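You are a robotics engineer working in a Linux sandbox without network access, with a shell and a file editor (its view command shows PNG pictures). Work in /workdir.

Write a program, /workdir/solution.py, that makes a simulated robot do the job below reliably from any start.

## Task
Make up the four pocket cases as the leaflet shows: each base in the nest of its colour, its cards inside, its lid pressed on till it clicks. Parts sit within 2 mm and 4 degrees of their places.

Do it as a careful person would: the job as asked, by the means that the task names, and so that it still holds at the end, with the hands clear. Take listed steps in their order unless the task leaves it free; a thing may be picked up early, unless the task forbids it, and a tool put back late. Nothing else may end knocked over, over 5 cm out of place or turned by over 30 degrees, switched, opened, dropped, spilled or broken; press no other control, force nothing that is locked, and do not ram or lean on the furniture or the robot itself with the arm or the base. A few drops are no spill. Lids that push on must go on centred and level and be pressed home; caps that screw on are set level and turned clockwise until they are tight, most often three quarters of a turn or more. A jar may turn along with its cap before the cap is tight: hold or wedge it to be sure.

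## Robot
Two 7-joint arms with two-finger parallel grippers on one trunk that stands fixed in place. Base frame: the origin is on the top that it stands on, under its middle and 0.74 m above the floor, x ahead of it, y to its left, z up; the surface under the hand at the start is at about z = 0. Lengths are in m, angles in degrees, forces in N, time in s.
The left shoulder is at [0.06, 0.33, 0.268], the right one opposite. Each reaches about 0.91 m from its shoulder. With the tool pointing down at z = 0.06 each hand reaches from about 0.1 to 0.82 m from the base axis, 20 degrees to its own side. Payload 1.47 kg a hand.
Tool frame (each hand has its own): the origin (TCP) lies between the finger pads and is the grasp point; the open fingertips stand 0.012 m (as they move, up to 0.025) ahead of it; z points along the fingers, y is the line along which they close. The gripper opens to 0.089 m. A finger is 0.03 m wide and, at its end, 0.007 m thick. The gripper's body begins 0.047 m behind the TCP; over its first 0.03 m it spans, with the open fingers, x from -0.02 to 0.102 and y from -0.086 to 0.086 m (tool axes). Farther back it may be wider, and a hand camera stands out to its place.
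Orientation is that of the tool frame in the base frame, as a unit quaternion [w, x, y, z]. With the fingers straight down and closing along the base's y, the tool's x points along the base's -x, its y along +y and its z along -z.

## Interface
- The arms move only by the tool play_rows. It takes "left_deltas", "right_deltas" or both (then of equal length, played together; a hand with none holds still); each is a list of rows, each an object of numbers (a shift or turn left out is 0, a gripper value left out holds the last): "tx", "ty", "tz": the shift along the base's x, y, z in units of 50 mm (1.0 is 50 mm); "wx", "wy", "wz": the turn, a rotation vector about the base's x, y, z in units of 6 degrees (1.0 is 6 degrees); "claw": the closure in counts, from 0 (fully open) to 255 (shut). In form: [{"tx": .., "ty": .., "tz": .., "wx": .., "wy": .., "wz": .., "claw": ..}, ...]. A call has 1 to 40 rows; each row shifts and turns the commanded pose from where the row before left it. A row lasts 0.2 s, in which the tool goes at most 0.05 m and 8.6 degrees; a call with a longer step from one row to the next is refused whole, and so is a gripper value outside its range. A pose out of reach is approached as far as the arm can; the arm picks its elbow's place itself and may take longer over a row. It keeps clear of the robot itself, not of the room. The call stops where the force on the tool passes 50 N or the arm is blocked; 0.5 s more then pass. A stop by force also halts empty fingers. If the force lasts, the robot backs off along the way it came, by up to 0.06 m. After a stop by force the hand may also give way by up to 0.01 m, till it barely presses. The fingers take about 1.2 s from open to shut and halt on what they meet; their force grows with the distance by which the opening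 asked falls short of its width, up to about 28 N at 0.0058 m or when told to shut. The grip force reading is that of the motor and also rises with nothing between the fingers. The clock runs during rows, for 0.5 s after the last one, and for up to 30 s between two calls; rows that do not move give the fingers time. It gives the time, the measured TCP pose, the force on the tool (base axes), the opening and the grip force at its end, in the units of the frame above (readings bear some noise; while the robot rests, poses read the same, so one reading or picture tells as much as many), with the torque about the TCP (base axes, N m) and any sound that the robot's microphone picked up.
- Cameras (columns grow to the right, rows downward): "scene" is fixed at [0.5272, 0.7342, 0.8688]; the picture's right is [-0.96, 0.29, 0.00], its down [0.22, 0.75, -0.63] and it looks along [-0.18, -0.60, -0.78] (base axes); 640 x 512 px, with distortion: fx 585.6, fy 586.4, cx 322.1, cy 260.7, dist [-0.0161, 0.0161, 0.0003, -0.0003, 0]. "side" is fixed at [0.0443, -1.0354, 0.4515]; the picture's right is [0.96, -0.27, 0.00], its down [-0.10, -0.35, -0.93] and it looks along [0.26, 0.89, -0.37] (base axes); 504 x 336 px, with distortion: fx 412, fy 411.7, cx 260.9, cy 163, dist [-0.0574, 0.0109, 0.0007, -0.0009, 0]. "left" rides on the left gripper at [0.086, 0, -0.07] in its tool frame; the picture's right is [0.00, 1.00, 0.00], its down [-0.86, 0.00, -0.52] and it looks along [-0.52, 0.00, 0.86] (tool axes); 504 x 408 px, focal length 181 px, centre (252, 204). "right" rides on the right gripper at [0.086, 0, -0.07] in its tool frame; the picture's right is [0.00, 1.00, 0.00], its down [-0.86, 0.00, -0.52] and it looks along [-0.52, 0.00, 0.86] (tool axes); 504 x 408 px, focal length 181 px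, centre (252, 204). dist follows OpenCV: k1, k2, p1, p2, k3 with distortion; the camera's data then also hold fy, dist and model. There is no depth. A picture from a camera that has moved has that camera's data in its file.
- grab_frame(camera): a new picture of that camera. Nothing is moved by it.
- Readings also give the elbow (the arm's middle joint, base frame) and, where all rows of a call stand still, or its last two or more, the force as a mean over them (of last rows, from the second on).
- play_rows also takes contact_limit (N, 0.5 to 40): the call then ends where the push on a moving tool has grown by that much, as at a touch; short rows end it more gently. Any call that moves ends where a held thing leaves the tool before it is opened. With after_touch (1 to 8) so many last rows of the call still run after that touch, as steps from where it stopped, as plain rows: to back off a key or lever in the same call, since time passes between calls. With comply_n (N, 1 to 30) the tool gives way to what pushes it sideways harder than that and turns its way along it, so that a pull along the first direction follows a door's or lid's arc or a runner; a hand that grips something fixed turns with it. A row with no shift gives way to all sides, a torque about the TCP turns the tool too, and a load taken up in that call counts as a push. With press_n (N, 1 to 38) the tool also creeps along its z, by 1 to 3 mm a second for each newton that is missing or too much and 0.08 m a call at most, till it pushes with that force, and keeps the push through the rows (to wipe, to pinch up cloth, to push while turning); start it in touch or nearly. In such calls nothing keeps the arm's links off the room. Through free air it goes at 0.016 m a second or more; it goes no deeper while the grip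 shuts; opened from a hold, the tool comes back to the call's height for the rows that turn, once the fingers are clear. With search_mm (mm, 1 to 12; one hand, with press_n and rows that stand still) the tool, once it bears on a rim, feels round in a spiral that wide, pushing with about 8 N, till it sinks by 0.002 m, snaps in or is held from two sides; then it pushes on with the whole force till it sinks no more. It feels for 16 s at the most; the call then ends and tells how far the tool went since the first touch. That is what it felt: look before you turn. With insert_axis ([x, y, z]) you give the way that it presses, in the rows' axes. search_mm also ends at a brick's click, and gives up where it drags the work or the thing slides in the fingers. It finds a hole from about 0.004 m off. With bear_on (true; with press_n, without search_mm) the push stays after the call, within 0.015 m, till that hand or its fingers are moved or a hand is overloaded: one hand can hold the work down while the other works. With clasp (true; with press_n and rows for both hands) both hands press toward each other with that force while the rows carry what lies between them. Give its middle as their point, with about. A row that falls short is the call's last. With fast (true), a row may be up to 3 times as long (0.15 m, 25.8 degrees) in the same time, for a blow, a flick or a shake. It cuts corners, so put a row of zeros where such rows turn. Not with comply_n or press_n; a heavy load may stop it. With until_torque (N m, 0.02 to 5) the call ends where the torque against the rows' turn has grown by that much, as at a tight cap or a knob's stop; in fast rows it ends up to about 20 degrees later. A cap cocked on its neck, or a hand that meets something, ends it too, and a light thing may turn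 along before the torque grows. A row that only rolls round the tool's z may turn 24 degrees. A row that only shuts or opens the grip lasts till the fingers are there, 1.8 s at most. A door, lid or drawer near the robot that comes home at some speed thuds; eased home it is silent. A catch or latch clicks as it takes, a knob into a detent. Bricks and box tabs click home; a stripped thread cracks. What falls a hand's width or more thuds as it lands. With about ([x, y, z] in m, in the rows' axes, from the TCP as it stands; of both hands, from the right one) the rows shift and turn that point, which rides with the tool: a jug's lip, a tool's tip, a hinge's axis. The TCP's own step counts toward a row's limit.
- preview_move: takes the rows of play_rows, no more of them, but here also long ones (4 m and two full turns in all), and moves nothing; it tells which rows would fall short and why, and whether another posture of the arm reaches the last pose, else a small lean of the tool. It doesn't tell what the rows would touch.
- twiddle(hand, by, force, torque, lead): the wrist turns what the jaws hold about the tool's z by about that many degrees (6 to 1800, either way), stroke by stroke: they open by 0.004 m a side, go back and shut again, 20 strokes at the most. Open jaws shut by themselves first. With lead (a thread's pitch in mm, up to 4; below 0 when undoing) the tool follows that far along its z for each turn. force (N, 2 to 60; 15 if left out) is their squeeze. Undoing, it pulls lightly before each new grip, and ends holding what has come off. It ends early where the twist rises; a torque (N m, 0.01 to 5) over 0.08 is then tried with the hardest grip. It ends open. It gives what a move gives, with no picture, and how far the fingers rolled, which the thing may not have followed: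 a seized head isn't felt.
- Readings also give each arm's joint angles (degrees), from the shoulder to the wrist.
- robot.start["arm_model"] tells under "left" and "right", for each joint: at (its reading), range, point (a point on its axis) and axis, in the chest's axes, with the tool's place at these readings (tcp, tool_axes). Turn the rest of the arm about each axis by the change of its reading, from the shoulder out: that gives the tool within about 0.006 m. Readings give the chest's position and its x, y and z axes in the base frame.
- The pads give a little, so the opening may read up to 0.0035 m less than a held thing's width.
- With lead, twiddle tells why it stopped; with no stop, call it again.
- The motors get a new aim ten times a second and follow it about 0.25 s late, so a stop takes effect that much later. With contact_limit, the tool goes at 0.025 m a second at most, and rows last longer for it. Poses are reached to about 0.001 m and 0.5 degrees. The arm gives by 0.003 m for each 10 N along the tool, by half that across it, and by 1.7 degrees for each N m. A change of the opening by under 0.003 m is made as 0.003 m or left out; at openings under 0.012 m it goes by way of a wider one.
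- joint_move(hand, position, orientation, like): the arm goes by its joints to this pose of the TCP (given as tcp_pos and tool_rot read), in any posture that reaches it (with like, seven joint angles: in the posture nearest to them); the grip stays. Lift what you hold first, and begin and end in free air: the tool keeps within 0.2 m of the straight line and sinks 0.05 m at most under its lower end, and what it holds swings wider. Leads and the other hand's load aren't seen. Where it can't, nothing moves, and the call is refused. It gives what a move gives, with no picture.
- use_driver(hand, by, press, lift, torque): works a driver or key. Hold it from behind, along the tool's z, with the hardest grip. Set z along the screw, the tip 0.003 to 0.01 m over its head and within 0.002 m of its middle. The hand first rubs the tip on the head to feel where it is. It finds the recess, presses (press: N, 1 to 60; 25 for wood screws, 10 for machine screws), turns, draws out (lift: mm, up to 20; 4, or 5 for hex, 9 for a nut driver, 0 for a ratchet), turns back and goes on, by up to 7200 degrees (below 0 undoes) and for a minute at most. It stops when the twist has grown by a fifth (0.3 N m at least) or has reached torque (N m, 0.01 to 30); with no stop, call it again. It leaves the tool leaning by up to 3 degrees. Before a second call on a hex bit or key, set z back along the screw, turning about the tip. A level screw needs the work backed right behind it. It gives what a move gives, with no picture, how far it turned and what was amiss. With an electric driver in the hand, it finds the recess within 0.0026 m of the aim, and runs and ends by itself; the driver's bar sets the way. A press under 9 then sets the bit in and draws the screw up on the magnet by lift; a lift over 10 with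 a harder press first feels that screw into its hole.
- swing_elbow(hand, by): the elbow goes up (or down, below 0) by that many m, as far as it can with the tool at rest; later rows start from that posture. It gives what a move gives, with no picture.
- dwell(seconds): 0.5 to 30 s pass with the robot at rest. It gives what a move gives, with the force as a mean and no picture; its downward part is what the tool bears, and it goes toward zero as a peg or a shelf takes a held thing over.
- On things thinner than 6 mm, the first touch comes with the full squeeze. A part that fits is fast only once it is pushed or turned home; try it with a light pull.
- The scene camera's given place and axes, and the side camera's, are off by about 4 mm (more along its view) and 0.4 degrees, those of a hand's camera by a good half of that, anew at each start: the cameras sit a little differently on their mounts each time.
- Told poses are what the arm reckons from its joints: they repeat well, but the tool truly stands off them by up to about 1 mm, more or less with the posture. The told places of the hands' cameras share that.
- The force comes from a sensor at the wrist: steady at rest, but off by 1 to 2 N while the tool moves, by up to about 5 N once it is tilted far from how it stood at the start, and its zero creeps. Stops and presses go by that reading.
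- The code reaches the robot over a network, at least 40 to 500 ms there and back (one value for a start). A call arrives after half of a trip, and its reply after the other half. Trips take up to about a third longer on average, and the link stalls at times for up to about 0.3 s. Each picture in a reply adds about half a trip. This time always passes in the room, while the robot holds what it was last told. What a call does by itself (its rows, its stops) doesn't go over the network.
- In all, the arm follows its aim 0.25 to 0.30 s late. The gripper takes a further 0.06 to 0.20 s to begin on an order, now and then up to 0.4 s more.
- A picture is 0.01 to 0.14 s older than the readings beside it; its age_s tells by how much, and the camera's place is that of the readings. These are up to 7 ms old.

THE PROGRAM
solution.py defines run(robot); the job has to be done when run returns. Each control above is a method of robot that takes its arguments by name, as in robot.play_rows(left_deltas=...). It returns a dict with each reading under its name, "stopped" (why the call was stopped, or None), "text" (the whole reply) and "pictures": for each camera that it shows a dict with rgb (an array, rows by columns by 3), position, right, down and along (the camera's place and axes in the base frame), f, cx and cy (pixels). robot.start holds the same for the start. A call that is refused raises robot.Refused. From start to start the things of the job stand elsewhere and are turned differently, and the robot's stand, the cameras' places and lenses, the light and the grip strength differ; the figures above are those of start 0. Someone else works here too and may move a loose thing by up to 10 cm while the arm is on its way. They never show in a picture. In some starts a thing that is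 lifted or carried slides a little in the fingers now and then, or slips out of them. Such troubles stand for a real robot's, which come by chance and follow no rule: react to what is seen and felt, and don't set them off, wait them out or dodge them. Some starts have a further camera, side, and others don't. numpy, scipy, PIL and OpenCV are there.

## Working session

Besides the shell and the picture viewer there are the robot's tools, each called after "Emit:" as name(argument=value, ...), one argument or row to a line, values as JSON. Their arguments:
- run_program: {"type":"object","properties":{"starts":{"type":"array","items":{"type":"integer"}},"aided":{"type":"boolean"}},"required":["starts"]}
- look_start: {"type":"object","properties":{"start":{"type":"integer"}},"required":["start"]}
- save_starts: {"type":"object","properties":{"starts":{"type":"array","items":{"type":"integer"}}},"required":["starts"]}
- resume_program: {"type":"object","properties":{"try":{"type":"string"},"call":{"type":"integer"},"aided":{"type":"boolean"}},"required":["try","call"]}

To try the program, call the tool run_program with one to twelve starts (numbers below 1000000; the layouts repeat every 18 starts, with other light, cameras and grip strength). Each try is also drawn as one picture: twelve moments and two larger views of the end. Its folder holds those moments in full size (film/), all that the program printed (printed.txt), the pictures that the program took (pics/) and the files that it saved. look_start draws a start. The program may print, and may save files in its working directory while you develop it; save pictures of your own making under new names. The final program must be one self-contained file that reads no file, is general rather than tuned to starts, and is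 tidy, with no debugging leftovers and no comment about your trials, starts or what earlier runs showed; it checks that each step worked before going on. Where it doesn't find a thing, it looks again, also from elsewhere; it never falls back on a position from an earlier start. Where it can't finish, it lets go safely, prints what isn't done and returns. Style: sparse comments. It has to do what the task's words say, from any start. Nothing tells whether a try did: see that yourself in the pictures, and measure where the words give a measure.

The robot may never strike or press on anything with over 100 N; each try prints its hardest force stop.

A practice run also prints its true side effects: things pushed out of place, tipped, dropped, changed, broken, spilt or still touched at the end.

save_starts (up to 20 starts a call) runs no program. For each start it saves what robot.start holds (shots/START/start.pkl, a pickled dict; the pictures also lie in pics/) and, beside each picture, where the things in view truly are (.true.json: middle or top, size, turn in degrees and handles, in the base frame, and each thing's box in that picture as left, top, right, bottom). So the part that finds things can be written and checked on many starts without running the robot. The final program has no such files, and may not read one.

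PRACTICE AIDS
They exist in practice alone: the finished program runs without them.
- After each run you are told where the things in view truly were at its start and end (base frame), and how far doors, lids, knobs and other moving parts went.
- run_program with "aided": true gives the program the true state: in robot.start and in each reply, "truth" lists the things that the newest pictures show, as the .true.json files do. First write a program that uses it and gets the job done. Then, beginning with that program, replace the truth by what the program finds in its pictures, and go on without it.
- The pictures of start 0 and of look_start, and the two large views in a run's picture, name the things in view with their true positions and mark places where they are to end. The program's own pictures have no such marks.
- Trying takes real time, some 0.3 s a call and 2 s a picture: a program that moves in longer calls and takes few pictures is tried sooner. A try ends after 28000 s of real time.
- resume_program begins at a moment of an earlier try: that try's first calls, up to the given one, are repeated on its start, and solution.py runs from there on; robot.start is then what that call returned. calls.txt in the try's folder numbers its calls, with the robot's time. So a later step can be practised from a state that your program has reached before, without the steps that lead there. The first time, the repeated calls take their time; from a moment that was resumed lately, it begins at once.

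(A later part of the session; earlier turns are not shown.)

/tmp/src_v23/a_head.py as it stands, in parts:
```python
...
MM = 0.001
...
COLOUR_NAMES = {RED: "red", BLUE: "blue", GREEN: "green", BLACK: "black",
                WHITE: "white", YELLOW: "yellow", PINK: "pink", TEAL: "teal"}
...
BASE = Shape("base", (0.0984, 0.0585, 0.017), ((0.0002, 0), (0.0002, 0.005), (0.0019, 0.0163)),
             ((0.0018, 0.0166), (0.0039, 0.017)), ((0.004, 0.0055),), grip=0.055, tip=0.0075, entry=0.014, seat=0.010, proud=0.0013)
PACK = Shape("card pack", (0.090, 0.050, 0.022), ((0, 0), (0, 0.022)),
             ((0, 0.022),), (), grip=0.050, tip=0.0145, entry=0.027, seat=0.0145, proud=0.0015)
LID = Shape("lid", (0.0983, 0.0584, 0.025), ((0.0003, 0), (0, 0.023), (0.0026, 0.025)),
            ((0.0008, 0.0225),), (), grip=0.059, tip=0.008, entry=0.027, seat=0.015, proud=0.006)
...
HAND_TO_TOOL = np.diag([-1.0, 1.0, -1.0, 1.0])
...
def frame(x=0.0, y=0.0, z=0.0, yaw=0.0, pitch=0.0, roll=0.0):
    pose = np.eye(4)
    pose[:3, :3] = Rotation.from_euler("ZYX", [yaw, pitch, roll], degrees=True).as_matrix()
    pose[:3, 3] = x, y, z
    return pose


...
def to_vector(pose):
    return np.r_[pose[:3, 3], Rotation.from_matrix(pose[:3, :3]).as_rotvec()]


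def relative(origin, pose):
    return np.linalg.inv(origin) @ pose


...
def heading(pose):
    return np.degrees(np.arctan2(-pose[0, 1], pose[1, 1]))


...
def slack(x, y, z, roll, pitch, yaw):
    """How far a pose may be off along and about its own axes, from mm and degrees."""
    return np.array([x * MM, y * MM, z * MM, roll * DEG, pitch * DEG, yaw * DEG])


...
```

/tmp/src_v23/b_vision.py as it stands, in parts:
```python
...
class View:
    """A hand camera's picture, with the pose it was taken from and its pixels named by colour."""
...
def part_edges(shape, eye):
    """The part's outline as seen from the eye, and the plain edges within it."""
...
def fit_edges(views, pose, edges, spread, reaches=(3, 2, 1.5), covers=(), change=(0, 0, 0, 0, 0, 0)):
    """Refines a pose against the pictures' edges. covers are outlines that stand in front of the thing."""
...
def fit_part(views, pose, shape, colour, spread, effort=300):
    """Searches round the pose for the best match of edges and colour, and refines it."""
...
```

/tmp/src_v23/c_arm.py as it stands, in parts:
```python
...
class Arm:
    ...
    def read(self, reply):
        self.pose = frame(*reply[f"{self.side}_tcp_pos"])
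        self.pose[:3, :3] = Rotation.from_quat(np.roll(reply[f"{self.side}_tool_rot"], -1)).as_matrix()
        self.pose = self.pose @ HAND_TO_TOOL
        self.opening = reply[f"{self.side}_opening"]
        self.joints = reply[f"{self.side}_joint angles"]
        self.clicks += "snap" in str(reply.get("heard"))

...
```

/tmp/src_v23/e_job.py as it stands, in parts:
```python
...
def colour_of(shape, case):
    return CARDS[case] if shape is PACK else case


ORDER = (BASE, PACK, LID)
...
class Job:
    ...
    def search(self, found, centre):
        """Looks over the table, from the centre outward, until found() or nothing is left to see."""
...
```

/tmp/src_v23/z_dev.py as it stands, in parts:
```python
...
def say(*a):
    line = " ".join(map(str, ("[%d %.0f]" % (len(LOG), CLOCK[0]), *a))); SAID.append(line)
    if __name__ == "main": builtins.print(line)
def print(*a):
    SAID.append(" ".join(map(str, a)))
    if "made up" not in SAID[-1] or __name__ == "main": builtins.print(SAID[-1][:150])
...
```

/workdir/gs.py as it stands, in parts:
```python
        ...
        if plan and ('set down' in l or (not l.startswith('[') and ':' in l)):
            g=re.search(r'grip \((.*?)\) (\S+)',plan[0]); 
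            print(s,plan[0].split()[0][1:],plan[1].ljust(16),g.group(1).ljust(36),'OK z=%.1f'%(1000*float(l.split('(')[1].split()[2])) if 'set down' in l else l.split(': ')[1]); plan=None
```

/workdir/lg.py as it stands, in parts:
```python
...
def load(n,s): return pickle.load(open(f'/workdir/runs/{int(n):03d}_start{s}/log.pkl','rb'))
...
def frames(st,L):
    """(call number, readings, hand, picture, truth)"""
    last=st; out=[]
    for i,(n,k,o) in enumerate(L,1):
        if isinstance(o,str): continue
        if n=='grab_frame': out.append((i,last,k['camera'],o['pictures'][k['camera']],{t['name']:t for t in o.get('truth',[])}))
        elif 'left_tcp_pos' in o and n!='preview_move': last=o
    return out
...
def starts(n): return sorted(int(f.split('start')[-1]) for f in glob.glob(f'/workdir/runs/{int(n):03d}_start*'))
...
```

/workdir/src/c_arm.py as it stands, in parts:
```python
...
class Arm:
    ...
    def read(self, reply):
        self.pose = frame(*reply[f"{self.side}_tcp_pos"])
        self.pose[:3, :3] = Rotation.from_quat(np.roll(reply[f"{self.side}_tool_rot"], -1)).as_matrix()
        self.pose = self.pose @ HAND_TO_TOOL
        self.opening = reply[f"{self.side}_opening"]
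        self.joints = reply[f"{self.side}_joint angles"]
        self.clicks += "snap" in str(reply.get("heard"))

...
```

View /workdir/a.png

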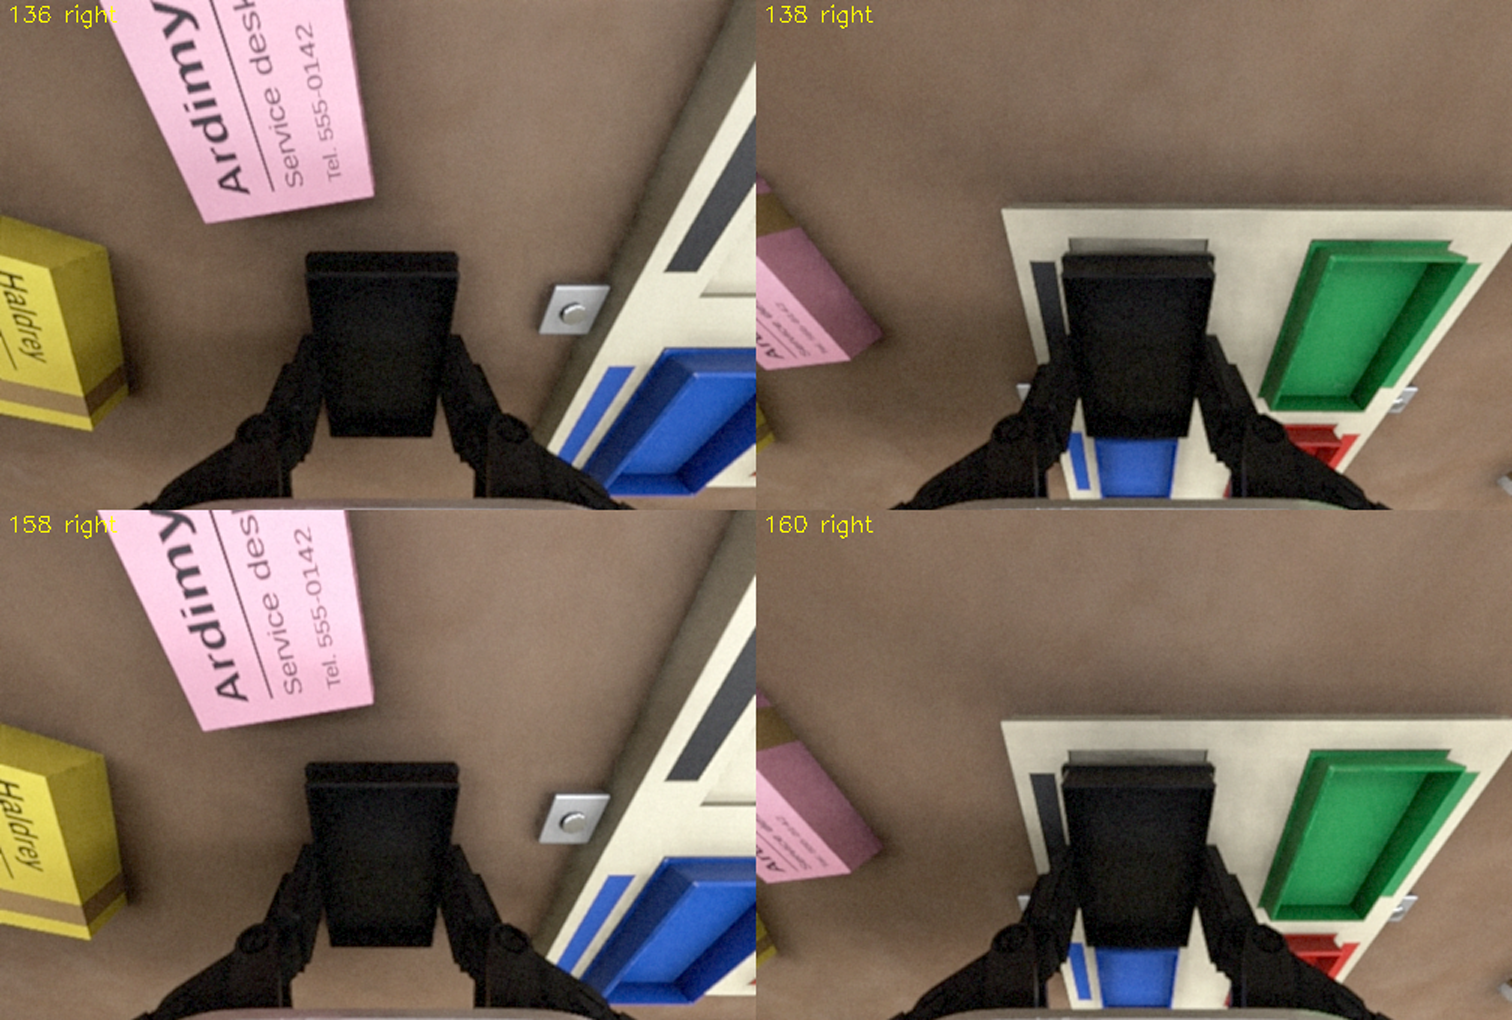

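```bash
cd /workdir; cat lg.py | head -40; ls; ls runs 2>/dev/null | head -40
```

```text
from dev import *
def load(n,s): return pickle.load(open(f'/workdir/runs/{int(n):03d}_start{s}/log.pkl','rb'))
def side(k): return k.get('camera') or k.get('hand') or ('left' if 'left_deltas' in k else 'right')
class _R: 
    def __init__(s,st): s.start=st
def frames(st,L):
    """(call number, readings, hand, picture, truth)"""
    last=st; out=[]
    for i,(n,k,o) in enumerate(L,1):
        if isinstance(o,str): continue
        if n=='grab_frame': out.append((i,last,k['camera'],o['pictures'][k['camera']],{t['name']:t for t in o.get('truth',[])}))
        elif 'left_tcp_pos' in o and n!='preview_move': last=o
    return out
def heldname(d,h,th):
    if not .045<d[h+'_opening']<.0615: return None
    c=[(np.linalg.norm(np.subtract(t['centre'],d[h+'_tcp_pos'])),n) for n,t in th.items()]
    return min(c)[1] if c and min(c)[0]<.05 else None
def slim(n,s): return pickle.load(open(f'/workdir/runs/{int(n):03d}_start{s}/slim.pkl','rb'))
def starts(n): return sorted(int(f.split('start')[-1]) for f in glob.glob(f'/workdir/runs/{int(n):03d}_start*'))
def rowposes(T,rows):
    P=[]
    for row in rows:
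        T=T.copy(); T[:3,3]+=np.array([row.get(x,0) for x in('tx','ty','tz')])*.05
        T[:3,:3]=Rotation.from_rotvec(np.array([row.get(x,0) for x in('wx','wy','wz')])*6,degrees=True).as_matrix()@T[:3,:3]; P.append(T)
    return np.array(P)
def stance(h,T):
    wr=T[:2,3]+WRIST*T[:2,2]-SHOULDERS[h]; b=np.degrees(np.arctan2(wr[1],wr[0])); return np.array([b,np.linalg.norm(wr),T[2,3],(heading(T)-b)%360,np.degrees(np.arcsin(-T[2,0]))])
__pycache__
a.png
b.png
build.py
calls.py
cap.py
ctx.py
dev.py
dims.py
ed.py
exp.py
fit0.py
fitjig.py
fitparts.py
fs.py
fs2.py
gr.py
gs.py
jf.py
lay.py
lg.py
lib0.py
m0.png
m1.png
m2.png
main.py
mock.py
mont.py
mv.py
mx.py
pic.py
pics
pv.py
pv2.py
rp.py
runs
shots
show.py
slim.py
sm.py
solution.py
src
st.py
st2.py
start0
t1.py
t10.py
t2.py
t3.py
t4.py
t5.py
t6.py
t7.py
t8.py
t9.py
tc.py
th.py
th2.py
th3.py
th4.py
th5.py
tp.py
tr.py
ts.py
ts2.py
util.py
v1.py
worlds.pkl
x1.py
x2.py
x3.py
x4.py
x5.py
x6.py
x7.py
002_start0
003_start0
004_start0
005_start12
006_start12
007_start6
008_start6
010_start6
011_start6
012_start1
012_start12
012_start2
012_start3
013_start19
013_start20
013_start21
013_start25
013_start29
013_start31
013_start32
013_start35
014_start37
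014_start38
014_start39
014_start43
014_start44
014_start47
014_start49
014_start50
014_start51
014_start53
015_start10
015_start12
015_start16
015_start4
015_start6
015_start9
016_start26
016_start39
016_start47
```

```bash
cd /workdir; cat slim.py; for r in 017 018 019 020 021 022 023 024 025; do for d in runs/${r}_start*; do [ -f $d/say.txt ] && grep -H -B3 "shifted" $d/say.txt | grep hover | sed 's/runs\///; s/say.txt-//' ; done; done | cut -c1-150; df -h /workdir | tail -1; nproc
```

```text
"""Keeps a picture-free copy of each log."""
import sys,pickle,glob,os
for f in glob.glob(f'/workdir/runs/{int(sys.argv[1]):03d}_start*/log.pkl'):
    st,L=pickle.load(open(f,'rb')); st={k:v for k,v in st.items() if k!='pictures'}
    L=[(n,k,o if isinstance(o,str) else {x:y for x,y in o.items() if x!='pictures'}) for n,k,o in L]
    pickle.dump((st,L),open(f.replace('log.pkl','slim.pkl'),'wb'))
018_start0/[270 480]   hover jig (0.5 -0.2 0.3 | -0.1 -0.0 0.1) part (0.1 0.1 -0.0 | -0.0 0.1 -0.0) [0.79 0.26]
018_start4/[106 174]   hover jig (-0.5 0.7 -0.6 | -0.0 -0.0 -0.0) part (-0.1 -0.0 -0.1 | 0.0 0.1 -0.0) [0.75 0.41]
019_start6/[49 81]   hover jig (0.0 -0.4 -0.1 | -0.0 0.0 0.0) part (-5.3 -0.4 -0.1 | 0.2 0.0 0.0) [0.14 0.27]
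020_start4/[294 522]   hover jig (-0.6 -0.2 -0.4 | 0.0 -0.0 0.0) part (-0.0 -0.0 0.0 | 0.0 0.0 0.0) [0.83 0.14]
021_start4/[36 67]   hover jig (-0.6 0.1 -0.3 | -0.0 -0.1 -0.0) part (0.1 -0.0 -0.0 | 0.0 0.1 0.0) [0.75 0.31]
021_start4/[500 810]   hover jig (-0.6 -0.0 -0.1 | 0.0 0.0 0.0) part (-0.8 -0.0 0.1 | 0.0 -0.0 0.0) [0.49 0.31]
021_start5/[56 91]   hover jig (0.1 0.1 0.1 | -0.0 -0.1 -0.1) part (2.1 -0.1 -0.4 | 0.0 -0.2 0.0) [0.48 0.39]
021_start5/[496 758]   hover jig (0.1 0.1 0.0 | 0.0 0.0 0.0) part (-0.1 -0.0 0.1 | -0.0 0.1 -0.0) [0.85 0.33]
022_start74/[95 148]   hover jig (-0.5 -0.3 -0.1 | 0.1 -0.0 -0.0) part (-0.1 0.0 -0.1 | 0.0 -0.1 -0.0) [0.92 0.36]
022_start74/[195 289]   hover jig (-0.1 0.1 -0.1 | 0.0 0.0 -0.0) part (-1.8 0.0 0.4 | 0.0 -0.1 -0.0) [0.58 0.41]
022_start74/[254 373]   hover jig (-1.9 -0.2 -1.3 | 0.0 -0.0 0.0) part (-3.6 0.0 -0.2 | 0.0 0.1 0.0) [0.58 0.28]
022_start80/[63 106]   hover jig (0.0 0.3 -0.1 | -0.0 -0.0 -0.1) part (0.1 0.1 0.1 | -0.1 -0.0 -0.0) [0.93 0.39]
022_start80/[214 340]   hover jig (-0.8 -0.9 -0.2 | -0.1 0.1 0.0) part (0.0 -0.0 0.1 | 0.0 0.0 -0.0) [0.96 0.22]
022_start83/[135 267]   hover jig (-0.3 0.2 -0.3 | 0.0 -0.0 0.0) part (0.0 -0.0 -0.1 | -0.0 -0.1 0.0) [0.75 0.05]
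022_start83/[211 406]   hover jig (0.6 0.5 -0.4 | -0.0 0.0 0.0) part (-1.8 0.0 0.3 | 0.0 -0.2 -0.0) [0.44 0.5 ]
022_start85/[109 191]   hover jig (-0.6 -0.6 -0.5 | -0.0 -0.1 0.0) part (0.1 0.0 -0.2 | -0.0 0.1 -0.0) [0.85 0.26]
022_start85/[350 602]   hover jig (-0.4 -0.5 -0.5 | 0.0 -0.0 0.0) part (2.5 -0.0 -0.1 | -0.0 -0.1 -0.0) [0.39 0.51]
022_start85/[391 669]   hover jig (-0.4 -0.2 -0.3 | -0.0 -0.0 -0.0) part (-0.0 -0.0 -0.1 | 0.0 -0.0 -0.0) [0.8  0.04]
022_start89/[239 374]   hover jig (-0.1 -0.1 -0.2 | 0.0 -0.0 0.0) part (0.0 -0.0 -0.1 | -0.0 -0.2 0.0) [0.64 0.08]
022_start89/[294 467]   hover jig (-0.4 -0.1 -0.4 | -0.0 -0.0 -0.0) part (0.0 0.0 -0.0 | 0.0 -0.1 -0.0) [0.87 0.01]
023_start101/[411 588]   hover jig (0.4 0.1 0.0 | 0.0 -0.0 -0.0) part (2.4 -0.0 -0.2 | 0.0 -0.1 0.0) [0.48 0.34]
023_start101/[455 648]   hover jig (0.2 0.2 -0.0 | 0.0 -0.0 -0.0) part (0.1 -0.0 0.1 | -0.0 -0.0 -0.0) [0.88 0.19]
023_start103/[267 378]   hover jig (-0.1 -0.1 -0.4 | 0.0 -0.0 0.0) part (-1.6 0.0 -0.1 | 0.0 0.1 -0.0) [0.37 0.44]
023_start105/[317 497]   hover jig (-0.5 -0.3 -0.1 | -0.0 0.0 0.0) part (0.0 -0.0 -0.1 | -0.0 -0.1 -0.0) [0.75 0.19]
023_start105/[388 599]   hover jig (0.1 0.2 -0.4 | -0.0 0.0 -0.0) part (0.2 0.1 -0.0 | 0.1 -0.1 -0.0) [0.79 0.17]
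023_start107/[231 359]   hover jig (-0.3 0.2 -0.1 | -0.0 -0.0 0.0) part (0.1 -0.0 0.1 | -0.0 -0.1 0.0) [0.76 0.09]
023_start90/[111 202]   hover jig (-0.9 1.0 -0.4 | 0.0 -0.0 -0.0) part (0.1 -0.0 -0.2 | 0.0 -0.1 -0.0) [0.66 0.38]
023_start92/[224 365]   hover jig (-0.2 0.2 -0.2 | 0.1 -0.0 -0.0) part (-1.6 -0.0 0.3 | 0.0 -0.2 0.0) [0.55 0.41]
023_start92/[269 428]   hover jig (0.2 -0.1 -0.3 | 0.0 -0.0 0.0) part (0.7 0.0 0.2 | 0.0 0.1 -0.0) [0.64 0.38]
025_start301502/[114 191]   hover jig (-0.1 0.5 -0.5 | 0.0 -0.0 -0.0) part (-0.1 -0.1 -0.2 | 0.0 -0.0 -0.0) [0.73 0.34]
025_start301502/[138 224]   hover jig (-0.0 0.6 -0.4 | 0.0 -0.0 -0.0) part (-0.1 0.0 -0.1 | -0.0 0.0 0.0) [0.69 0.39]
025_start301502/[160 255]   hover jig (-0.1 0.5 -0.4 | -0.0 -0.0 -0.0) part (-0.2 -0.0 -0.3 | -0.0 0.1 0.0) [0.7  0.29]
025_start301502/[182 285]   hover jig (-0.2 0.7 -0.4 | 0.1 -0.0 -0.0) part (-0.1 0.0 -0.2 | 0.0 0.0 0.0) [0.69 0.31]
025_start301502/[204 316]   hover jig (-0.0 0.5 -0.6 | 0.1 -0.0 -0.0) part (-0.1 0.0 -0.2 | -0.0 0.1 0.0) [0.72 0.42]
025_start301502/[226 346]   hover jig (0.0 0.6 -0.3 | 0.0 -0.0 -0.0) part (-0.1 0.0 -0.3 | 0.1 0.1 0.0) [0.68 0.41]
025_start301502/[248 377]   hover jig (0.1 0.5 -0.4 | 0.0 -0.0 -0.0) part (-0.1 -0.0 -0.2 | 0.0 0.0 0.0) [0.7  0.38]
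025_start301502/[270 408]   hover jig (-0.1 0.5 -0.3 | 0.0 -0.0 -0.0) part (-0.2 -0.0 -0.2 | 0.0 0.0 0.0) [0.67 0.35]
025_start301502/[292 438]   hover jig (-0.1 0.8 -0.3 | 0.0 -0.0 -0.0) part (-0.1 0.0 -0.2 | -0.1 0.0 0.0) [0.74 0.43]
025_start549450/[270 484]   hover jig (-0.8 0.6 -0.3 | 0.0 -0.0 0.0) part (0.0 -0.1 0.1 | 0.0 0.0 0.0) [0.85 0.31]
025_start769352/[293 520]   hover jig (0.1 -0.1 -0.3 | 0.0 -0.0 -0.0) part (-0.1 -0.0 -0.1 | -0.0 -0.0 -0.0) [0.83 0.49]
025_start872995/[286 403]   hover jig (-0.4 -0.1 0.1 | 0.1 -0.0 0.0) part (2.3 -0.0 0.0 | 0.0 -0.0 -0.0) [0.36 0.62]
025_start875217/[371 522]   hover jig (-0.1 -0.4 -0.1 | -0.0 0.0 0.0) part (-0.3 0.0 0.1 | 0.0 0.1 0.0) [0.81 0.24]
/dev/vda        252G   13G   69G  16% /
2
```

```bash
cd /workdir; cat src/z_dev.py; grep -m3 -E "calib|plan|in hand" runs/025_start301502/say.txt; grep -m2 -E "plan" runs/025_start301502/say.txt; grep -m2 "==" runs/025_start301502/say.txt
```

```text
import pickle, time, os
np.set_printoptions(suppress=True, legacy="1.25")
LOG = []
JITTER = 0
CLOCK = [0.0, time.time()]
import builtins
SAID = []
def say(*a):
    line = " ".join(map(str, ("[%d %.0f]" % (len(LOG), CLOCK[0]), *a))); SAID.append(line)
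    if __name__ == "main": builtins.print(line)
def print(*a):
    SAID.append(" ".join(map(str, a)))
    if "made up" not in SAID[-1] or __name__ == "main": builtins.print(SAID[-1][:150])
def brief(T, k=1):
    e = Rotation.from_matrix(T[:3, :3]).as_euler("ZYX", degrees=True)
    f = "%.4f %.4f %.4f" if k == 1 else "%.1f %.1f %.1f"
    return "(" + f % tuple(T[:3, 3] * k) + " | %.1f %.1f %.1f)" % tuple(e)
class Logged:
    def __init__(s, r):
        s.r = r; s.start = r.start; s.Refused = r.Refused; LOG.clear(); CLOCK[1] = time.time()
    def __getattr__(s, n):
        def call(**k):
            try: o = getattr(s.r, n)(**k)
            except s.r.Refused as e:
                LOG.append((n, k, str(e))); raise
            LOG.append((n, k, o)); CLOCK[0] = o.get("time_s", CLOCK[0])
            return o
        return call
    def save(s):
        say("real time %.0f cpu %.0f" % (time.time() - CLOCK[1], time.process_time()))
        if type(s.r).__name__ not in ("Mock", "Replay") and __name__ != "main": pickle.dump((dict(s.start), LOG), open("log.pkl", "wb")); open("say.txt", "w").write("\n".join(SAID) + "\n")
[6 12] calib left 0.76 (0.3047 0.0484 0.0000 | 0.1 0.0 0.0) [-0.   0.7 -1.2  0.1 -0.1 -0.1]
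[9 17] calib left 0.78 (0.3052 0.0499 0.0000 | 0.1 0.0 0.0) [ 1.4  1.3 -0.8 -0.  -0.1 -0.1]
[14 24] calib left 0.76 (0.3053 0.0498 0.0000 | 0.1 0.0 0.0) [ 1.6  1.2 -0.8  0.  -0.2 -0.2]
[40 66] plan right (0.1191 -0.0756 0.0001 | -93.2 0.0 0.0) grip (0.0 0.0 29.3 | 0.0 0.0 0.0) 0.075 turn 180 ev -1.8 w 1.0 [ 76.93   0.26 189.88]
[49 87] plan left (0.0544 -0.1489 0.0000 | 88.3 -0.0 0.0) grip (11.0 0.0 29.3 | 0.0 0.0 0.0) 0.075 turn 180 ev -0.4 w 1.8 [-90.65   0.47 178.95]
[39 66] == base red
[65 116] == base blue
```

```bash
cd /workdir; cat > hv.py <<'EOF'
"""Collects the picture pairs of line_up from logged tries."""
from lg import *
import re
out=[]
for run in (22,23,25):
    for s in starts(run):
        st,L=load(run,s); F={f[0]:f for f in frames(st,L)}
        lines=open(f'runs/{run:03d}_start{s}/say.txt').read().split('\n'); mount={}
        for k,l in enumerate(lines):
            m=re.match(r'\[(\d+) \d+\] +(.*)',l)
            if not m: continue
            n,t=int(m[1]),m[2]
            if t.startswith('calib'): mount[t.split()[1]]=np.array(t.split('[')[-1].strip(']').split(),float)*slack(1,1,1,1,1,1)
            if t.startswith('=='): what=t[3:]
            if t.startswith('plan'): g=np.array(re.search(r'grip \((.*?)\)',t)[1].replace('|','').split(),float)
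            if t.startswith('in hand'): a=n; sup=float(re.search(r'sup (\S+)',t)[1])
            if t.startswith('hover'):
                shape={'base':BASE,'card':PACK,'lid':LID}[what.split()[0]]
                case={v:k for k,v in COLOUR_NAMES.items()}[what.split()[-1]]
                pics=[(F[i][3],{x:F[i][1][F[i][2]+'_'+x] for x in('tcp_pos','tool_rot','opening')}) for i in (a,n)]
                out.append(dict(run=run,start=s,call=n,shape=shape.name,colour=colour_of(shape,case),grip=g,pics=pics,mount=mount[F[n][2]],sup=sup,line=t,alarm='shifted' in lines[k+1],next=lines[k+1:k+8]))
pickle.dump(out,open('hv.pkl','wb')); print(len(out))
EOF
python3 hv.py; ls -la hv.pkl
```

```text
468
-rw-r--r-- 1 agent agent 578228413 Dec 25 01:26 hv.pkl
```

```bash
cd /workdir; cat > hv2.py <<'EOF'
from lg import *
D=pickle.load(open('hv.pkl','rb')); SH={s.name:s for s in ORDER}
def views(d):
    V=[]
    for p,r in d['pics']:
        T=frame(*r['tcp_pos']); T[:3,:3]=Rotation.from_quat(np.roll(r['tool_rot'],-1)).as_matrix()
        V.append(View(p,T@HAND_TO_TOOL,r['opening'],d['mount'],None))
    return V
def prep(d):
    a,b=views(d); shape=SH[d['shape']]; g=d['grip']
    held=np.linalg.inv(frame(*g[:3]*MM,g[3]))
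    e=a.hand@held; e=frame(*e[:2,3],0,heading(e))
    fit=fit_part([a],e,shape,d['colour'],slack(1.5,.5,.3,.1,.1,.5))
    held=relative(a.hand,fit.pose); a.camera=b.camera
    return a,b,shape,b.hand@held,fit.support
if __name__=='__main__':
    res=[]
    for i,d in enumerate(D):
        if i%2!=int(sys.argv[1]): continue
        a,b,shape,p0,s0=prep(d); c=d['colour']
        pose=fit_part([a,b],p0,shape,c,slack(2,.3,.3,.1,.2,.3),200).pose
        sup=[fit_edges([v],pose,lambda eye:part_edges(shape,eye),slack(.2,.2,.2,.1,.1,.1),(1.25,1)).support for v in (a,b)]
        tied=fit_part([b],pose,shape,c,slack(.2,.2,.2,.1,.1,.1),50)
        free=fit_part([b],pose,shape,c,slack(5,.3,2,.1,4,.3),300)
        res.append((i,s0,sup,tied.score,free.score,free.support,to_vector(relative(pose,free.pose))/slack(1,1,1,1,1,1),to_vector(relative(p0,pose))/slack(1,1,1,1,1,1)))
    pickle.dump(res,open(f'hv_{sys.argv[1]}.pkl','wb'))
EOF
export OMP_NUM_THREADS=1; time (python3 hv2.py 0 & python3 hv2.py 1; wait)
cat > hv3.py <<'EOF'
from hv2 import *
R=sorted(pickle.load(open('hv_0.pkl','rb'))+pickle.load(open('hv_1.pkl','rb')),key=lambda r:r[0])
for i,s0,sup,ts,fs,fsup,dv,d0 in R:
    d=D[i]; alarm=min(sup)<min(.6*max(s0,*sup),.5); move=np.abs(dv[[0,2,4]]).max()
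    if alarm or d['alarm'] or (move>1.5 and fs>ts+.02): print(i,d['start'],COLOUR_NAMES[d['colour']],d['shape'][:4],int(d['alarm']),int(alarm),'%.2f'%s0,np.round(sup,2),'sc %.2f %.2f sup %.2f'%(ts,fs,fsup),dv[[0,2,4]].round(1),d0[0].round(1))
EOF
python3 hv3.py
```

```text
1 73 black base 0 0 0.48 [0.57 0.53] sc 0.49 0.58 sup 0.67 [-4.8  0.6 -3.6] 0.3
2 73 blue base 0 0 0.67 [0.7  0.69] sc 0.67 0.71 sup 0.70 [-3.6 -0.9 -4.2] 0.2
3 73 green base 0 0 0.83 [0.84 0.82] sc 0.61 0.69 sup 0.61 [ 3.5 -3.8 -2. ] -0.0
13 74 black base 0 0 0.71 [0.71 0.64] sc 0.54 0.65 sup 0.70 [4.4 0.1 3.9] 0.1
14 74 blue base 0 0 0.93 [0.93 0.76] sc 0.64 0.71 sup 0.67 [-3.4 -3.2  0.6] -0.0
15 74 green base 1 1 0.91 [0.92 0.36] sc 0.39 0.69 sup 0.70 [-1.5 -4.4 -1.1] -0.1
16 74 green base 0 0 0.88 [0.9  0.77] sc 0.63 0.72 sup 0.71 [-4.2 -4.4  2.6] 0.0
19 74 pink card 1 1 0.94 [0.58 0.4 ] sc 0.44 0.68 sup 0.94 [ 1.3 -5.1  0.5] -1.8
22 74 red lid 1 1 0.85 [0.59 0.28] sc 0.38 0.68 sup 0.86 [ 2.9 -4.5  0.6] -3.6
27 75 blue base 0 0 0.81 [0.82 0.76] sc 0.70 0.76 sup 0.63 [-3.5 -3.1  1.7] -0.1
28 75 green base 0 0 0.85 [0.89 0.74] sc 0.56 0.60 sup 0.77 [-2.7 -2.1  0.6] -0.0
29 75 black base 0 0 0.68 [0.7  0.59] sc 0.46 0.59 sup 0.73 [-4.5  0.6 -3.7] 0.1
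30 75 red base 0 0 0.64 [0.69 0.74] sc 0.70 0.74 sup 0.62 [-3.3 -3.2  1.6] 0.0
40 78 black base 0 0 0.69 [0.71 0.64] sc 0.57 0.67 sup 0.68 [4.2 0.5 3.6] -0.0
41 78 blue base 0 0 0.79 [0.79 0.53] sc 0.66 0.73 sup 0.55 [ 3.  -3.7 -1.7] 0.0
42 78 green base 0 0 0.87 [0.88 0.78] sc 0.67 0.73 sup 0.73 [-4.5 -4.7  3.1] 0.0
52 79 black base 0 0 0.60 [0.62 0.52] sc 0.42 0.56 sup 0.52 [-3.8 -2.1 -3.3] 0.0
53 79 blue base 0 0 0.94 [0.94 0.65] sc 0.67 0.72 sup 0.63 [-3.2 -3.7  1.6] -0.0
63 80 red base 1 1 0.91 [0.92 0.39] sc 0.35 0.71 sup 0.86 [ 0.  -5.5 -0.4] 0.1
65 80 black base 0 0 0.66 [0.65 0.63] sc 0.55 0.63 sup 0.69 [ 3.6 -0.2  4.6] -0.1
69 80 white card 1 1 0.94 [0.97 0.22] sc 0.53 0.67 sup 0.92 [ 0.1 -2.5 -0. ] 0.0
77 83 black base 0 0 0.75 [0.77 0.75] sc 0.53 0.62 sup 0.77 [5.5 1.4 3.3] -0.1
78 83 red base 0 0 0.82 [0.83 0.79] sc 0.67 0.73 sup 0.81 [-2.5 -3.1  2.3] -0.1
79 83 blue base 0 0 0.60 [0.7 0.6] sc 0.69 0.74 sup 0.62 [-3.2 -3.   0.8] 0.1
80 83 green base 1 1 0.72 [0.76 0.05] sc 0.47 0.73 sup 0.64 [-2.4 -4.5 -0.2] 0.0
81 83 green base 0 0 0.79 [0.87 0.6 ] sc 0.65 0.71 sup 0.64 [-3.6 -3.5  1.4] -0.0
83 83 white card 1 1 0.85 [0.85 0.23] sc 0.27 0.63 sup 0.86 [-0.5 -3.8  0.3] 0.0
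91 85 blue base 1 1 0.77 [0.85 0.26] sc 0.46 0.75 sup 0.66 [-2.6 -4.9 -4.8] 0.1
92 85 blue base 0 0 0.73 [0.83 0.76] sc 0.70 0.79 sup 0.73 [ 3.1 -3.2 -2.1] -0.0
93 85 green base 0 0 0.72 [0.85 0.7 ] sc 0.66 0.75 sup 0.75 [ 3.8 -4.1 -2.5] 0.0
94 85 red base 0 0 0.87 [0.9  0.58] sc 0.67 0.71 sup 0.59 [-3.4 -3.1  1.3] 0.0
95 85 black base 0 0 0.52 [0.61 0.62] sc 0.54 0.62 sup 0.64 [-2.7 -1.5 -5.2] 0.1
102 85 blue lid 1 1 0.65 [0.39 0.52] sc 0.57 0.71 sup 0.76 [-2.2 -3.7  4.5] 2.5
104 85 black lid 1 1 0.79 [0.8  0.04] sc 0.30 0.61 sup 0.71 [ 7.9 -2.3  3.2] -0.0
106 86 blue base 0 0 0.76 [0.8 0.8] sc 0.67 0.74 sup 0.69 [-3.8 -3.8  2.1] -0.0
107 86 green base 0 0 0.78 [0.84 0.67] sc 0.64 0.68 sup 0.70 [-2.9 -2.1  0.4] -0.0
116 86 black lid 0 0 0.60 [0.58 0.79] sc 0.61 0.65 sup 0.84 [3.5 0.2 0.3] 0.3
118 87 red base 0 0 0.77 [0.78 0.78] sc 0.65 0.70 sup 0.59 [ 3.8 -4.1 -2.6] 0.0
120 87 green base 0 0 0.94 [0.96 0.89] sc 0.64 0.73 sup 0.70 [ 4.1 -4.3 -2.7] -0.0
121 87 black base 0 0 0.64 [0.63 0.67] sc 0.57 0.66 sup 0.74 [ 2.7 -0.9  4.6] 0.0
131 88 red base 0 0 0.83 [0.83 0.82] sc 0.68 0.73 sup 0.64 [ 2.9 -3.  -1.9] 0.0
132 88 black base 0 0 0.73 [0.74 0.67] sc 0.60 0.65 sup 0.55 [-3.6 -0.2 -2.5] -0.0
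133 88 blue base 0 0 0.79 [0.83 0.74] sc 0.71 0.76 sup 0.64 [-3.  -3.5  1.9] -0.0
134 88 green base 0 0 0.72 [0.75 0.67] sc 0.64 0.75 sup 0.74 [ 3.5 -3.8 -2.3] -0.0
143 89 blue base 0 0 0.63 [0.71 0.61] sc 0.70 0.76 sup 0.71 [ 3.2 -2.9 -1.3] 0.1
144 89 red base 0 0 0.74 [0.81 0.65] sc 0.66 0.69 sup 0.63 [-1.9 -2.1  1.1] 0.0
145 89 black base 0 0 0.39 [0.54 0.48] sc 0.54 0.61 sup 0.64 [-4.5  0.7 -3.5] 0.1
146 89 green base 0 0 0.69 [0.79 0.57] sc 0.64 0.72 sup 0.73 [ 4.6 -4.6 -2.3] 0.1
151 89 green lid 1 1 0.55 [0.66 0.1 ] sc 0.32 0.63 sup 0.73 [ 9.7 -2.7  3.2] 0.0
153 89 blue lid 1 1 0.83 [0.87 0.01] sc 0.37 0.68 sup 0.72 [ 8.7 -2.9  3.7] 0.0
157 90 red base 0 0 0.70 [0.71 0.76] sc 0.69 0.71 sup 0.60 [ 3.1 -2.8 -1.1] -0.0
158 90 blue base 0 0 0.74 [0.77 0.66] sc 0.59 0.64 sup 0.68 [-3.6 -3.8  2.7] -0.0
159 90 green base 0 0 0.85 [0.86 0.6 ] sc 0.64 0.71 sup 0.74 [ 3.  -3.5 -2.3] 0.0
160 90 black base 1 1 0.65 [0.66 0.38] sc 0.62 0.66 sup 0.51 [ 0.4 -1.4  0.3] 0.1
161 90 black base 0 0 0.75 [0.76 0.54] sc 0.60 0.66 sup 0.69 [ 3.1 -2.9 -2.7] 0.0
171 91 black base 0 0 0.75 [0.75 0.72] sc 0.53 0.64 sup 0.75 [-4.6  0.8 -3.4] 0.0
173 91 green base 0 0 0.81 [0.81 0.79] sc 0.58 0.60 sup 0.67 [-3.3 -2.9  0.9] 0.0
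182 92 red base 0 0 0.84 [0.85 0.69] sc 0.65 0.72 sup 0.76 [ 2.2 -2.8 -2.2] -0.1
184 92 blue base 0 0 0.78 [0.84 0.73] sc 0.69 0.74 sup 0.70 [-3.2 -3.6  2.4] -0.1
185 92 green base 0 0 0.82 [0.84 0.85] sc 0.64 0.69 sup 0.66 [ 4.2 -4.5 -3.1] 0.0
189 92 yellow card 1 1 0.96 [0.57 0.41] sc 0.40 0.70 sup 0.93 [ 1.3 -4.1  0.4] -1.6
191 92 red lid 1 1 0.85 [0.64 0.38] sc 0.56 0.68 sup 0.78 [-0.7 -2.1 -0.1] 0.7
196 93 blue base 0 0 0.80 [0.82 0.8 ] sc 0.71 0.76 sup 0.72 [ 3.2 -3.4 -2.2] 0.1
197 93 green base 0 0 0.74 [0.75 0.77] sc 0.68 0.74 sup 0.70 [-4.5 -4.9  3.2] -0.1
198 93 black base 0 0 0.74 [0.74 0.65] sc 0.58 0.64 sup 0.71 [4.1 0.4 3.8] -0.0
199 93 red base 0 0 0.82 [0.83 0.55] sc 0.67 0.70 sup 0.60 [ 2.6 -2.2 -0.6] -0.0
210 94 black base 0 0 0.69 [0.71 0.73] sc 0.60 0.64 sup 0.58 [ 4.9 -0.4  6.4] -0.0
211 94 green base 0 0 0.90 [0.92 0.86] sc 0.66 0.72 sup 0.66 [ 3.7 -3.1 -1.2] 0.0
220 95 blue base 0 0 0.82 [0.82 0.81] sc 0.71 0.74 sup 0.63 [-3.  -2.9  2. ] 0.0
222 95 black base 0 0 0.73 [0.72 0.65] sc 0.54 0.60 sup 0.69 [-5.   1.3 -3.5] 0.0
223 95 green base 0 0 0.88 [0.87 0.82] sc 0.68 0.74 sup 0.64 [ 4.3 -4.6 -2.9] 0.0
233 97 black base 0 0 0.64 [0.69 0.68] sc 0.48 0.60 sup 0.63 [ 3.8 -0.1  4.1] -0.1
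235 97 green base 0 0 0.90 [0.91 0.9 ] sc 0.62 0.67 sup 0.77 [-3.1 -2.4  0.8] -0.0
244 98 blue base 0 0 0.85 [0.86 0.81] sc 0.66 0.70 sup 0.67 [ 3.2 -3.4 -2.4] 0.1
245 98 green base 0 0 0.90 [0.91 0.89] sc 0.69 0.74 sup 0.82 [-2.9 -2.3  0.6] 0.0
247 98 black base 0 0 0.76 [0.77 0.73] sc 0.55 0.67 sup 0.67 [-2.7 -1.6 -5.6] 0.0
256 101 black base 0 0 0.77 [0.78 0.7 ] sc 0.55 0.64 sup 0.77 [-4.6  0.6 -3.8] 0.0
257 101 red base 0 0 0.86 [0.86 0.79] sc 0.71 0.77 sup 0.68 [ 3.1 -2.9 -1.8] -0.0
259 101 green base 0 0 0.89 [0.89 0.83] sc 0.68 0.72 sup 0.66 [ 2.5 -2.6 -1.6] 0.0
266 101 green lid 1 1 0.78 [0.5  0.34] sc 0.37 0.70 sup 0.79 [ 7.  -3.3  0.4] 2.5
268 101 blue lid 1 1 0.86 [0.88 0.19] sc 0.42 0.73 sup 0.88 [-0.  -4.8 -0.4] 0.1
272 103 green base 0 0 0.87 [0.89 0.8 ] sc 0.68 0.75 sup 0.71 [ 3.3 -3.4 -2. ] -0.1
273 103 black base 0 0 0.77 [0.79 0.64] sc 0.59 0.63 sup 0.63 [-3.6 -0.4 -4.7] 0.0
279 103 red lid 1 1 0.82 [0.36 0.44] sc 0.51 0.70 sup 0.88 [ 1.5 -3.2 -0. ] -1.6
281 103 blue lid 0 0 0.62 [0.66 0.48] sc 0.62 0.72 sup 0.87 [ 0.8 -2.  -1.7] -0.5
284 105 blue base 0 0 0.86 [0.87 0.64] sc 0.64 0.69 sup 0.76 [ 2.1 -2.6 -1.7] 0.1
285 105 green base 0 0 0.71 [0.79 0.67] sc 0.65 0.71 sup 0.66 [ 3.3 -2.6 -0.8] 0.1
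286 105 black base 0 0 0.56 [0.62 0.56] sc 0.58 0.67 sup 0.73 [3.4 0.1 3.9] -0.0
293 105 green lid 1 1 0.74 [0.76 0.2 ] sc 0.37 0.65 sup 0.89 [ 0.3 -4.4 -0.4] 0.0
295 105 blue lid 1 1 0.78 [0.79 0.19] sc 0.44 0.68 sup 0.80 [ 0.4 -4.   0. ] -0.0
297 107 blue base 0 0 0.78 [0.79 0.74] sc 0.69 0.72 sup 0.59 [ 3.2 -2.7 -1.5] -0.0
298 107 red base 0 0 0.89 [0.89 0.79] sc 0.68 0.71 sup 0.70 [-3.4 -2.8  1.1] 0.1
299 107 black base 0 0 0.65 [0.65 0.7 ] sc 0.55 0.61 sup 0.76 [4.9 0.9 3.4] -0.1
300 107 green base 0 0 0.87 [0.88 0.83] sc 0.67 0.73 sup 0.61 [ 3.6 -3.8 -2.3] -0.0
305 107 red lid 1 1 0.71 [0.74 0.09] sc 0.32 0.68 sup 0.87 [ 0.4 -4.7 -0.8] 0.1
310 34397 blue base 0 0 0.90 [0.92 0.85] sc 0.71 0.73 sup 0.69 [ 2.5 -1.8 -0.5] 0.0
311 34397 red base 0 0 0.87 [0.91 0.85] sc 0.71 0.74 sup 0.60 [-3.6 -3.6  2.3] -0.0
312 34397 black base 0 0 0.69 [0.69 0.74] sc 0.56 0.62 sup 0.70 [4.6 0.6 3.6] 0.0
313 34397 green base 0 0 0.93 [0.94 0.9 ] sc 0.68 0.75 sup 0.65 [-4.7 -4.8  3.2] -0.0
322 301502 red base 0 0 0.53 [0.7  0.53] sc 0.65 0.73 sup 0.78 [ 2.3 -2.9 -1.8] 0.1
324 301502 green base 0 0 0.67 [0.8  0.55] sc 0.63 0.72 sup 0.68 [ 3.5 -3.4 -1.4] 0.0
325 301502 black base 1 1 0.68 [0.74 0.34] sc 0.58 0.62 sup 0.54 [-2.1 -0.5  1. ] -0.1
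326 301502 black base 1 1 0.67 [0.69 0.39] sc 0.61 0.62 sup 0.45 [-2.4 -1.6  2.1] -0.1
327 301502 black base 1 1 0.66 [0.7  0.29] sc 0.58 0.62 sup 0.48 [-1.8 -1.1 -0. ] -0.2
328 301502 black base 1 1 0.65 [0.69 0.3 ] sc 0.59 0.63 sup 0.55 [-1.7 -1.2 -0. ] -0.1
329 301502 black base 1 0 0.66 [0.72 0.43] sc 0.57 0.62 sup 0.49 [-1.6 -1.1  0. ] -0.2
330 301502 black base 1 1 0.63 [0.68 0.4 ] sc 0.57 0.60 sup 0.60 [-1.9 -1.2 -0.2] -0.1
331 301502 black base 1 1 0.67 [0.7  0.37] sc 0.58 0.62 sup 0.44 [-2.3 -1.8  0.9] -0.1
332 301502 black base 1 1 0.63 [0.67 0.35] sc 0.55 0.58 sup 0.46 [4.  0.4 4.4] -0.2
333 301502 black base 1 1 0.70 [0.74 0.41] sc 0.58 0.63 sup 0.44 [-2.1 -2.1  1.4] -0.1
334 301502 black base 0 0 0.64 [0.66 0.4 ] sc 0.58 0.62 sup 0.53 [-2.  -1.4 -0. ] -0.1
343 423115 red base 0 0 0.79 [0.85 0.87] sc 0.69 0.74 sup 0.61 [ 2.8 -3.  -1.9] -0.1
344 423115 black base 0 0 0.76 [0.76 0.61] sc 0.52 0.59 sup 0.65 [-3.6  0.  -4.3] 0.0
346 423115 blue base 0 0 0.81 [0.82 0.64] sc 0.68 0.71 sup 0.78 [ 2.6 -3.  -1.8] -0.0
347 423115 green base 0 0 0.89 [0.9  0.83] sc 0.66 0.72 sup 0.73 [-3.2 -3.4  2.1] 0.0
356 549450 blue base 0 0 0.96 [0.97 0.91] sc 0.73 0.76 sup 0.66 [ 3.  -3.2 -2. ] -0.0
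357 549450 green base 0 0 0.96 [0.96 0.93] sc 0.65 0.68 sup 0.81 [-2.  -1.3 -0. ] -0.1
359 549450 black base 0 0 0.73 [0.74 0.64] sc 0.55 0.62 sup 0.74 [4.5 0.7 3.5] 0.0
365 549450 red lid 1 1 0.83 [0.85 0.31] sc 0.14 0.55 sup 0.74 [ 9.  -2.2 -0.3] 0.0
370 625443 black base 0 0 0.57 [0.6  0.69] sc 0.64 0.71 sup 0.68 [-3.5 -2.1  0.5] -0.1
371 625443 blue base 0 0 0.90 [0.9  0.73] sc 0.71 0.74 sup 0.80 [ 2.1 -2.3 -1.5] 0.1
381 734977 red base 0 0 0.84 [0.89 0.8 ] sc 0.66 0.71 sup 0.69 [ 3.3 -3.5 -2.3] -0.0
382 734977 black base 0 0 0.61 [0.63 0.58] sc 0.50 0.60 sup 0.61 [ 3.6 -0.8  4.7] -0.1
384 734977 green base 0 0 0.84 [0.87 0.9 ] sc 0.69 0.74 sup 0.68 [ 4.5 -4.8 -3. ] 0.0
393 769352 red base 0 0 0.90 [0.91 0.78] sc 0.71 0.78 sup 0.59 [ 2.8 -3.2 -1.8] 0.0
394 769352 black base 0 0 0.75 [0.76 0.72] sc 0.67 0.74 sup 0.57 [ 3.5 -3.7 -2.7] 0.0
395 769352 blue base 0 0 0.91 [0.92 0.75] sc 0.72 0.77 sup 0.74 [ 3.1 -3.1 -0.8] 0.1
396 769352 green base 0 0 0.83 [0.84 0.89] sc 0.69 0.76 sup 0.82 [-2.5 -3.1  2.2] 0.0
404 769352 blue lid 1 1 0.78 [0.83 0.5 ] sc 0.67 0.67 sup 0.60 [-0.6 -0.2  0.5] -0.1
406 814673 black base 0 0 0.43 [0.48 0.41] sc 0.53 0.63 sup 0.70 [-3.3 -1.1 -4.4] 0.1
407 814673 red base 0 0 0.74 [0.84 0.68] sc 0.60 0.68 sup 0.68 [ 2.9 -3.8 -2.7] 0.0
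408 814673 blue base 0 0 0.73 [0.82 0.7 ] sc 0.66 0.70 sup 0.76 [ 3.8 -4.3 -2.7] 0.2
409 814673 green base 0 0 0.59 [0.7  0.52] sc 0.63 0.73 sup 0.70 [ 5.  -5.6 -2.9] 0.0
419 872995 green base 0 0 0.92 [0.93 0.91] sc 0.66 0.72 sup 0.71 [ 4.8 -5.  -3.5] 0.0
420 872995 red base 0 0 0.95 [0.96 0.93] sc 0.71 0.74 sup 0.68 [ 2.6 -2.8 -1.8] -0.0
421 872995 black base 0 0 0.75 [0.77 0.71] sc 0.55 0.64 sup 0.69 [ 4.  -0.2  4.2] 0.0
428 872995 blue lid 1 1 0.67 [0.37 0.62] sc 0.62 0.71 sup 0.78 [-1.4 -2.9  4.1] 2.3
432 875217 blue base 0 0 0.84 [0.85 0.78] sc 0.70 0.76 sup 0.79 [-2.3 -2.9  2. ] 0.0
433 875217 green base 0 0 0.80 [0.88 0.79] sc 0.69 0.73 sup 0.80 [-2.8 -2.3  0.7] -0.1
440 875217 green lid 1 1 0.77 [0.78 0.28] sc 0.52 0.67 sup 0.82 [ 0.4 -2.6  0.2] -0.4
444 915538 red base 0 0 0.78 [0.86 0.59] sc 0.65 0.72 sup 0.70 [-3.4 -3.6  2.1] 0.0
445 915538 blue base 0 0 0.81 [0.84 0.65] sc 0.69 0.75 sup 0.69 [ 3.9 -4.1 -2.5] -0.0
446 915538 black base 0 0 0.67 [0.71 0.55] sc 0.54 0.65 sup 0.64 [-4.4 -0.3 -4.5] 0.1
447 915538 green base 0 0 0.82 [0.85 0.63] sc 0.65 0.72 sup 0.70 [-3.3 -3.   1.2] 0.0
456 938222 red base 0 0 0.91 [0.91 0.76] sc 0.68 0.74 sup 0.66 [ 3.1 -3.2 -2.3] -0.1
457 938222 black base 0 0 0.68 [0.7  0.66] sc 0.54 0.66 sup 0.65 [-3.  -1.  -4.9] 0.1
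458 938222 blue base 0 0 0.85 [0.86 0.81] sc 0.66 0.71 sup 0.65 [-3.3 -3.5  2.3] -0.0
459 938222 green base 0 0 0.83 [0.86 0.82] sc 0.64 0.68 sup 0.74 [ 3.4 -3.  -1.3] -0.1
real	1m4.809s
user	2m5.493s
sys	0m2.455s
```

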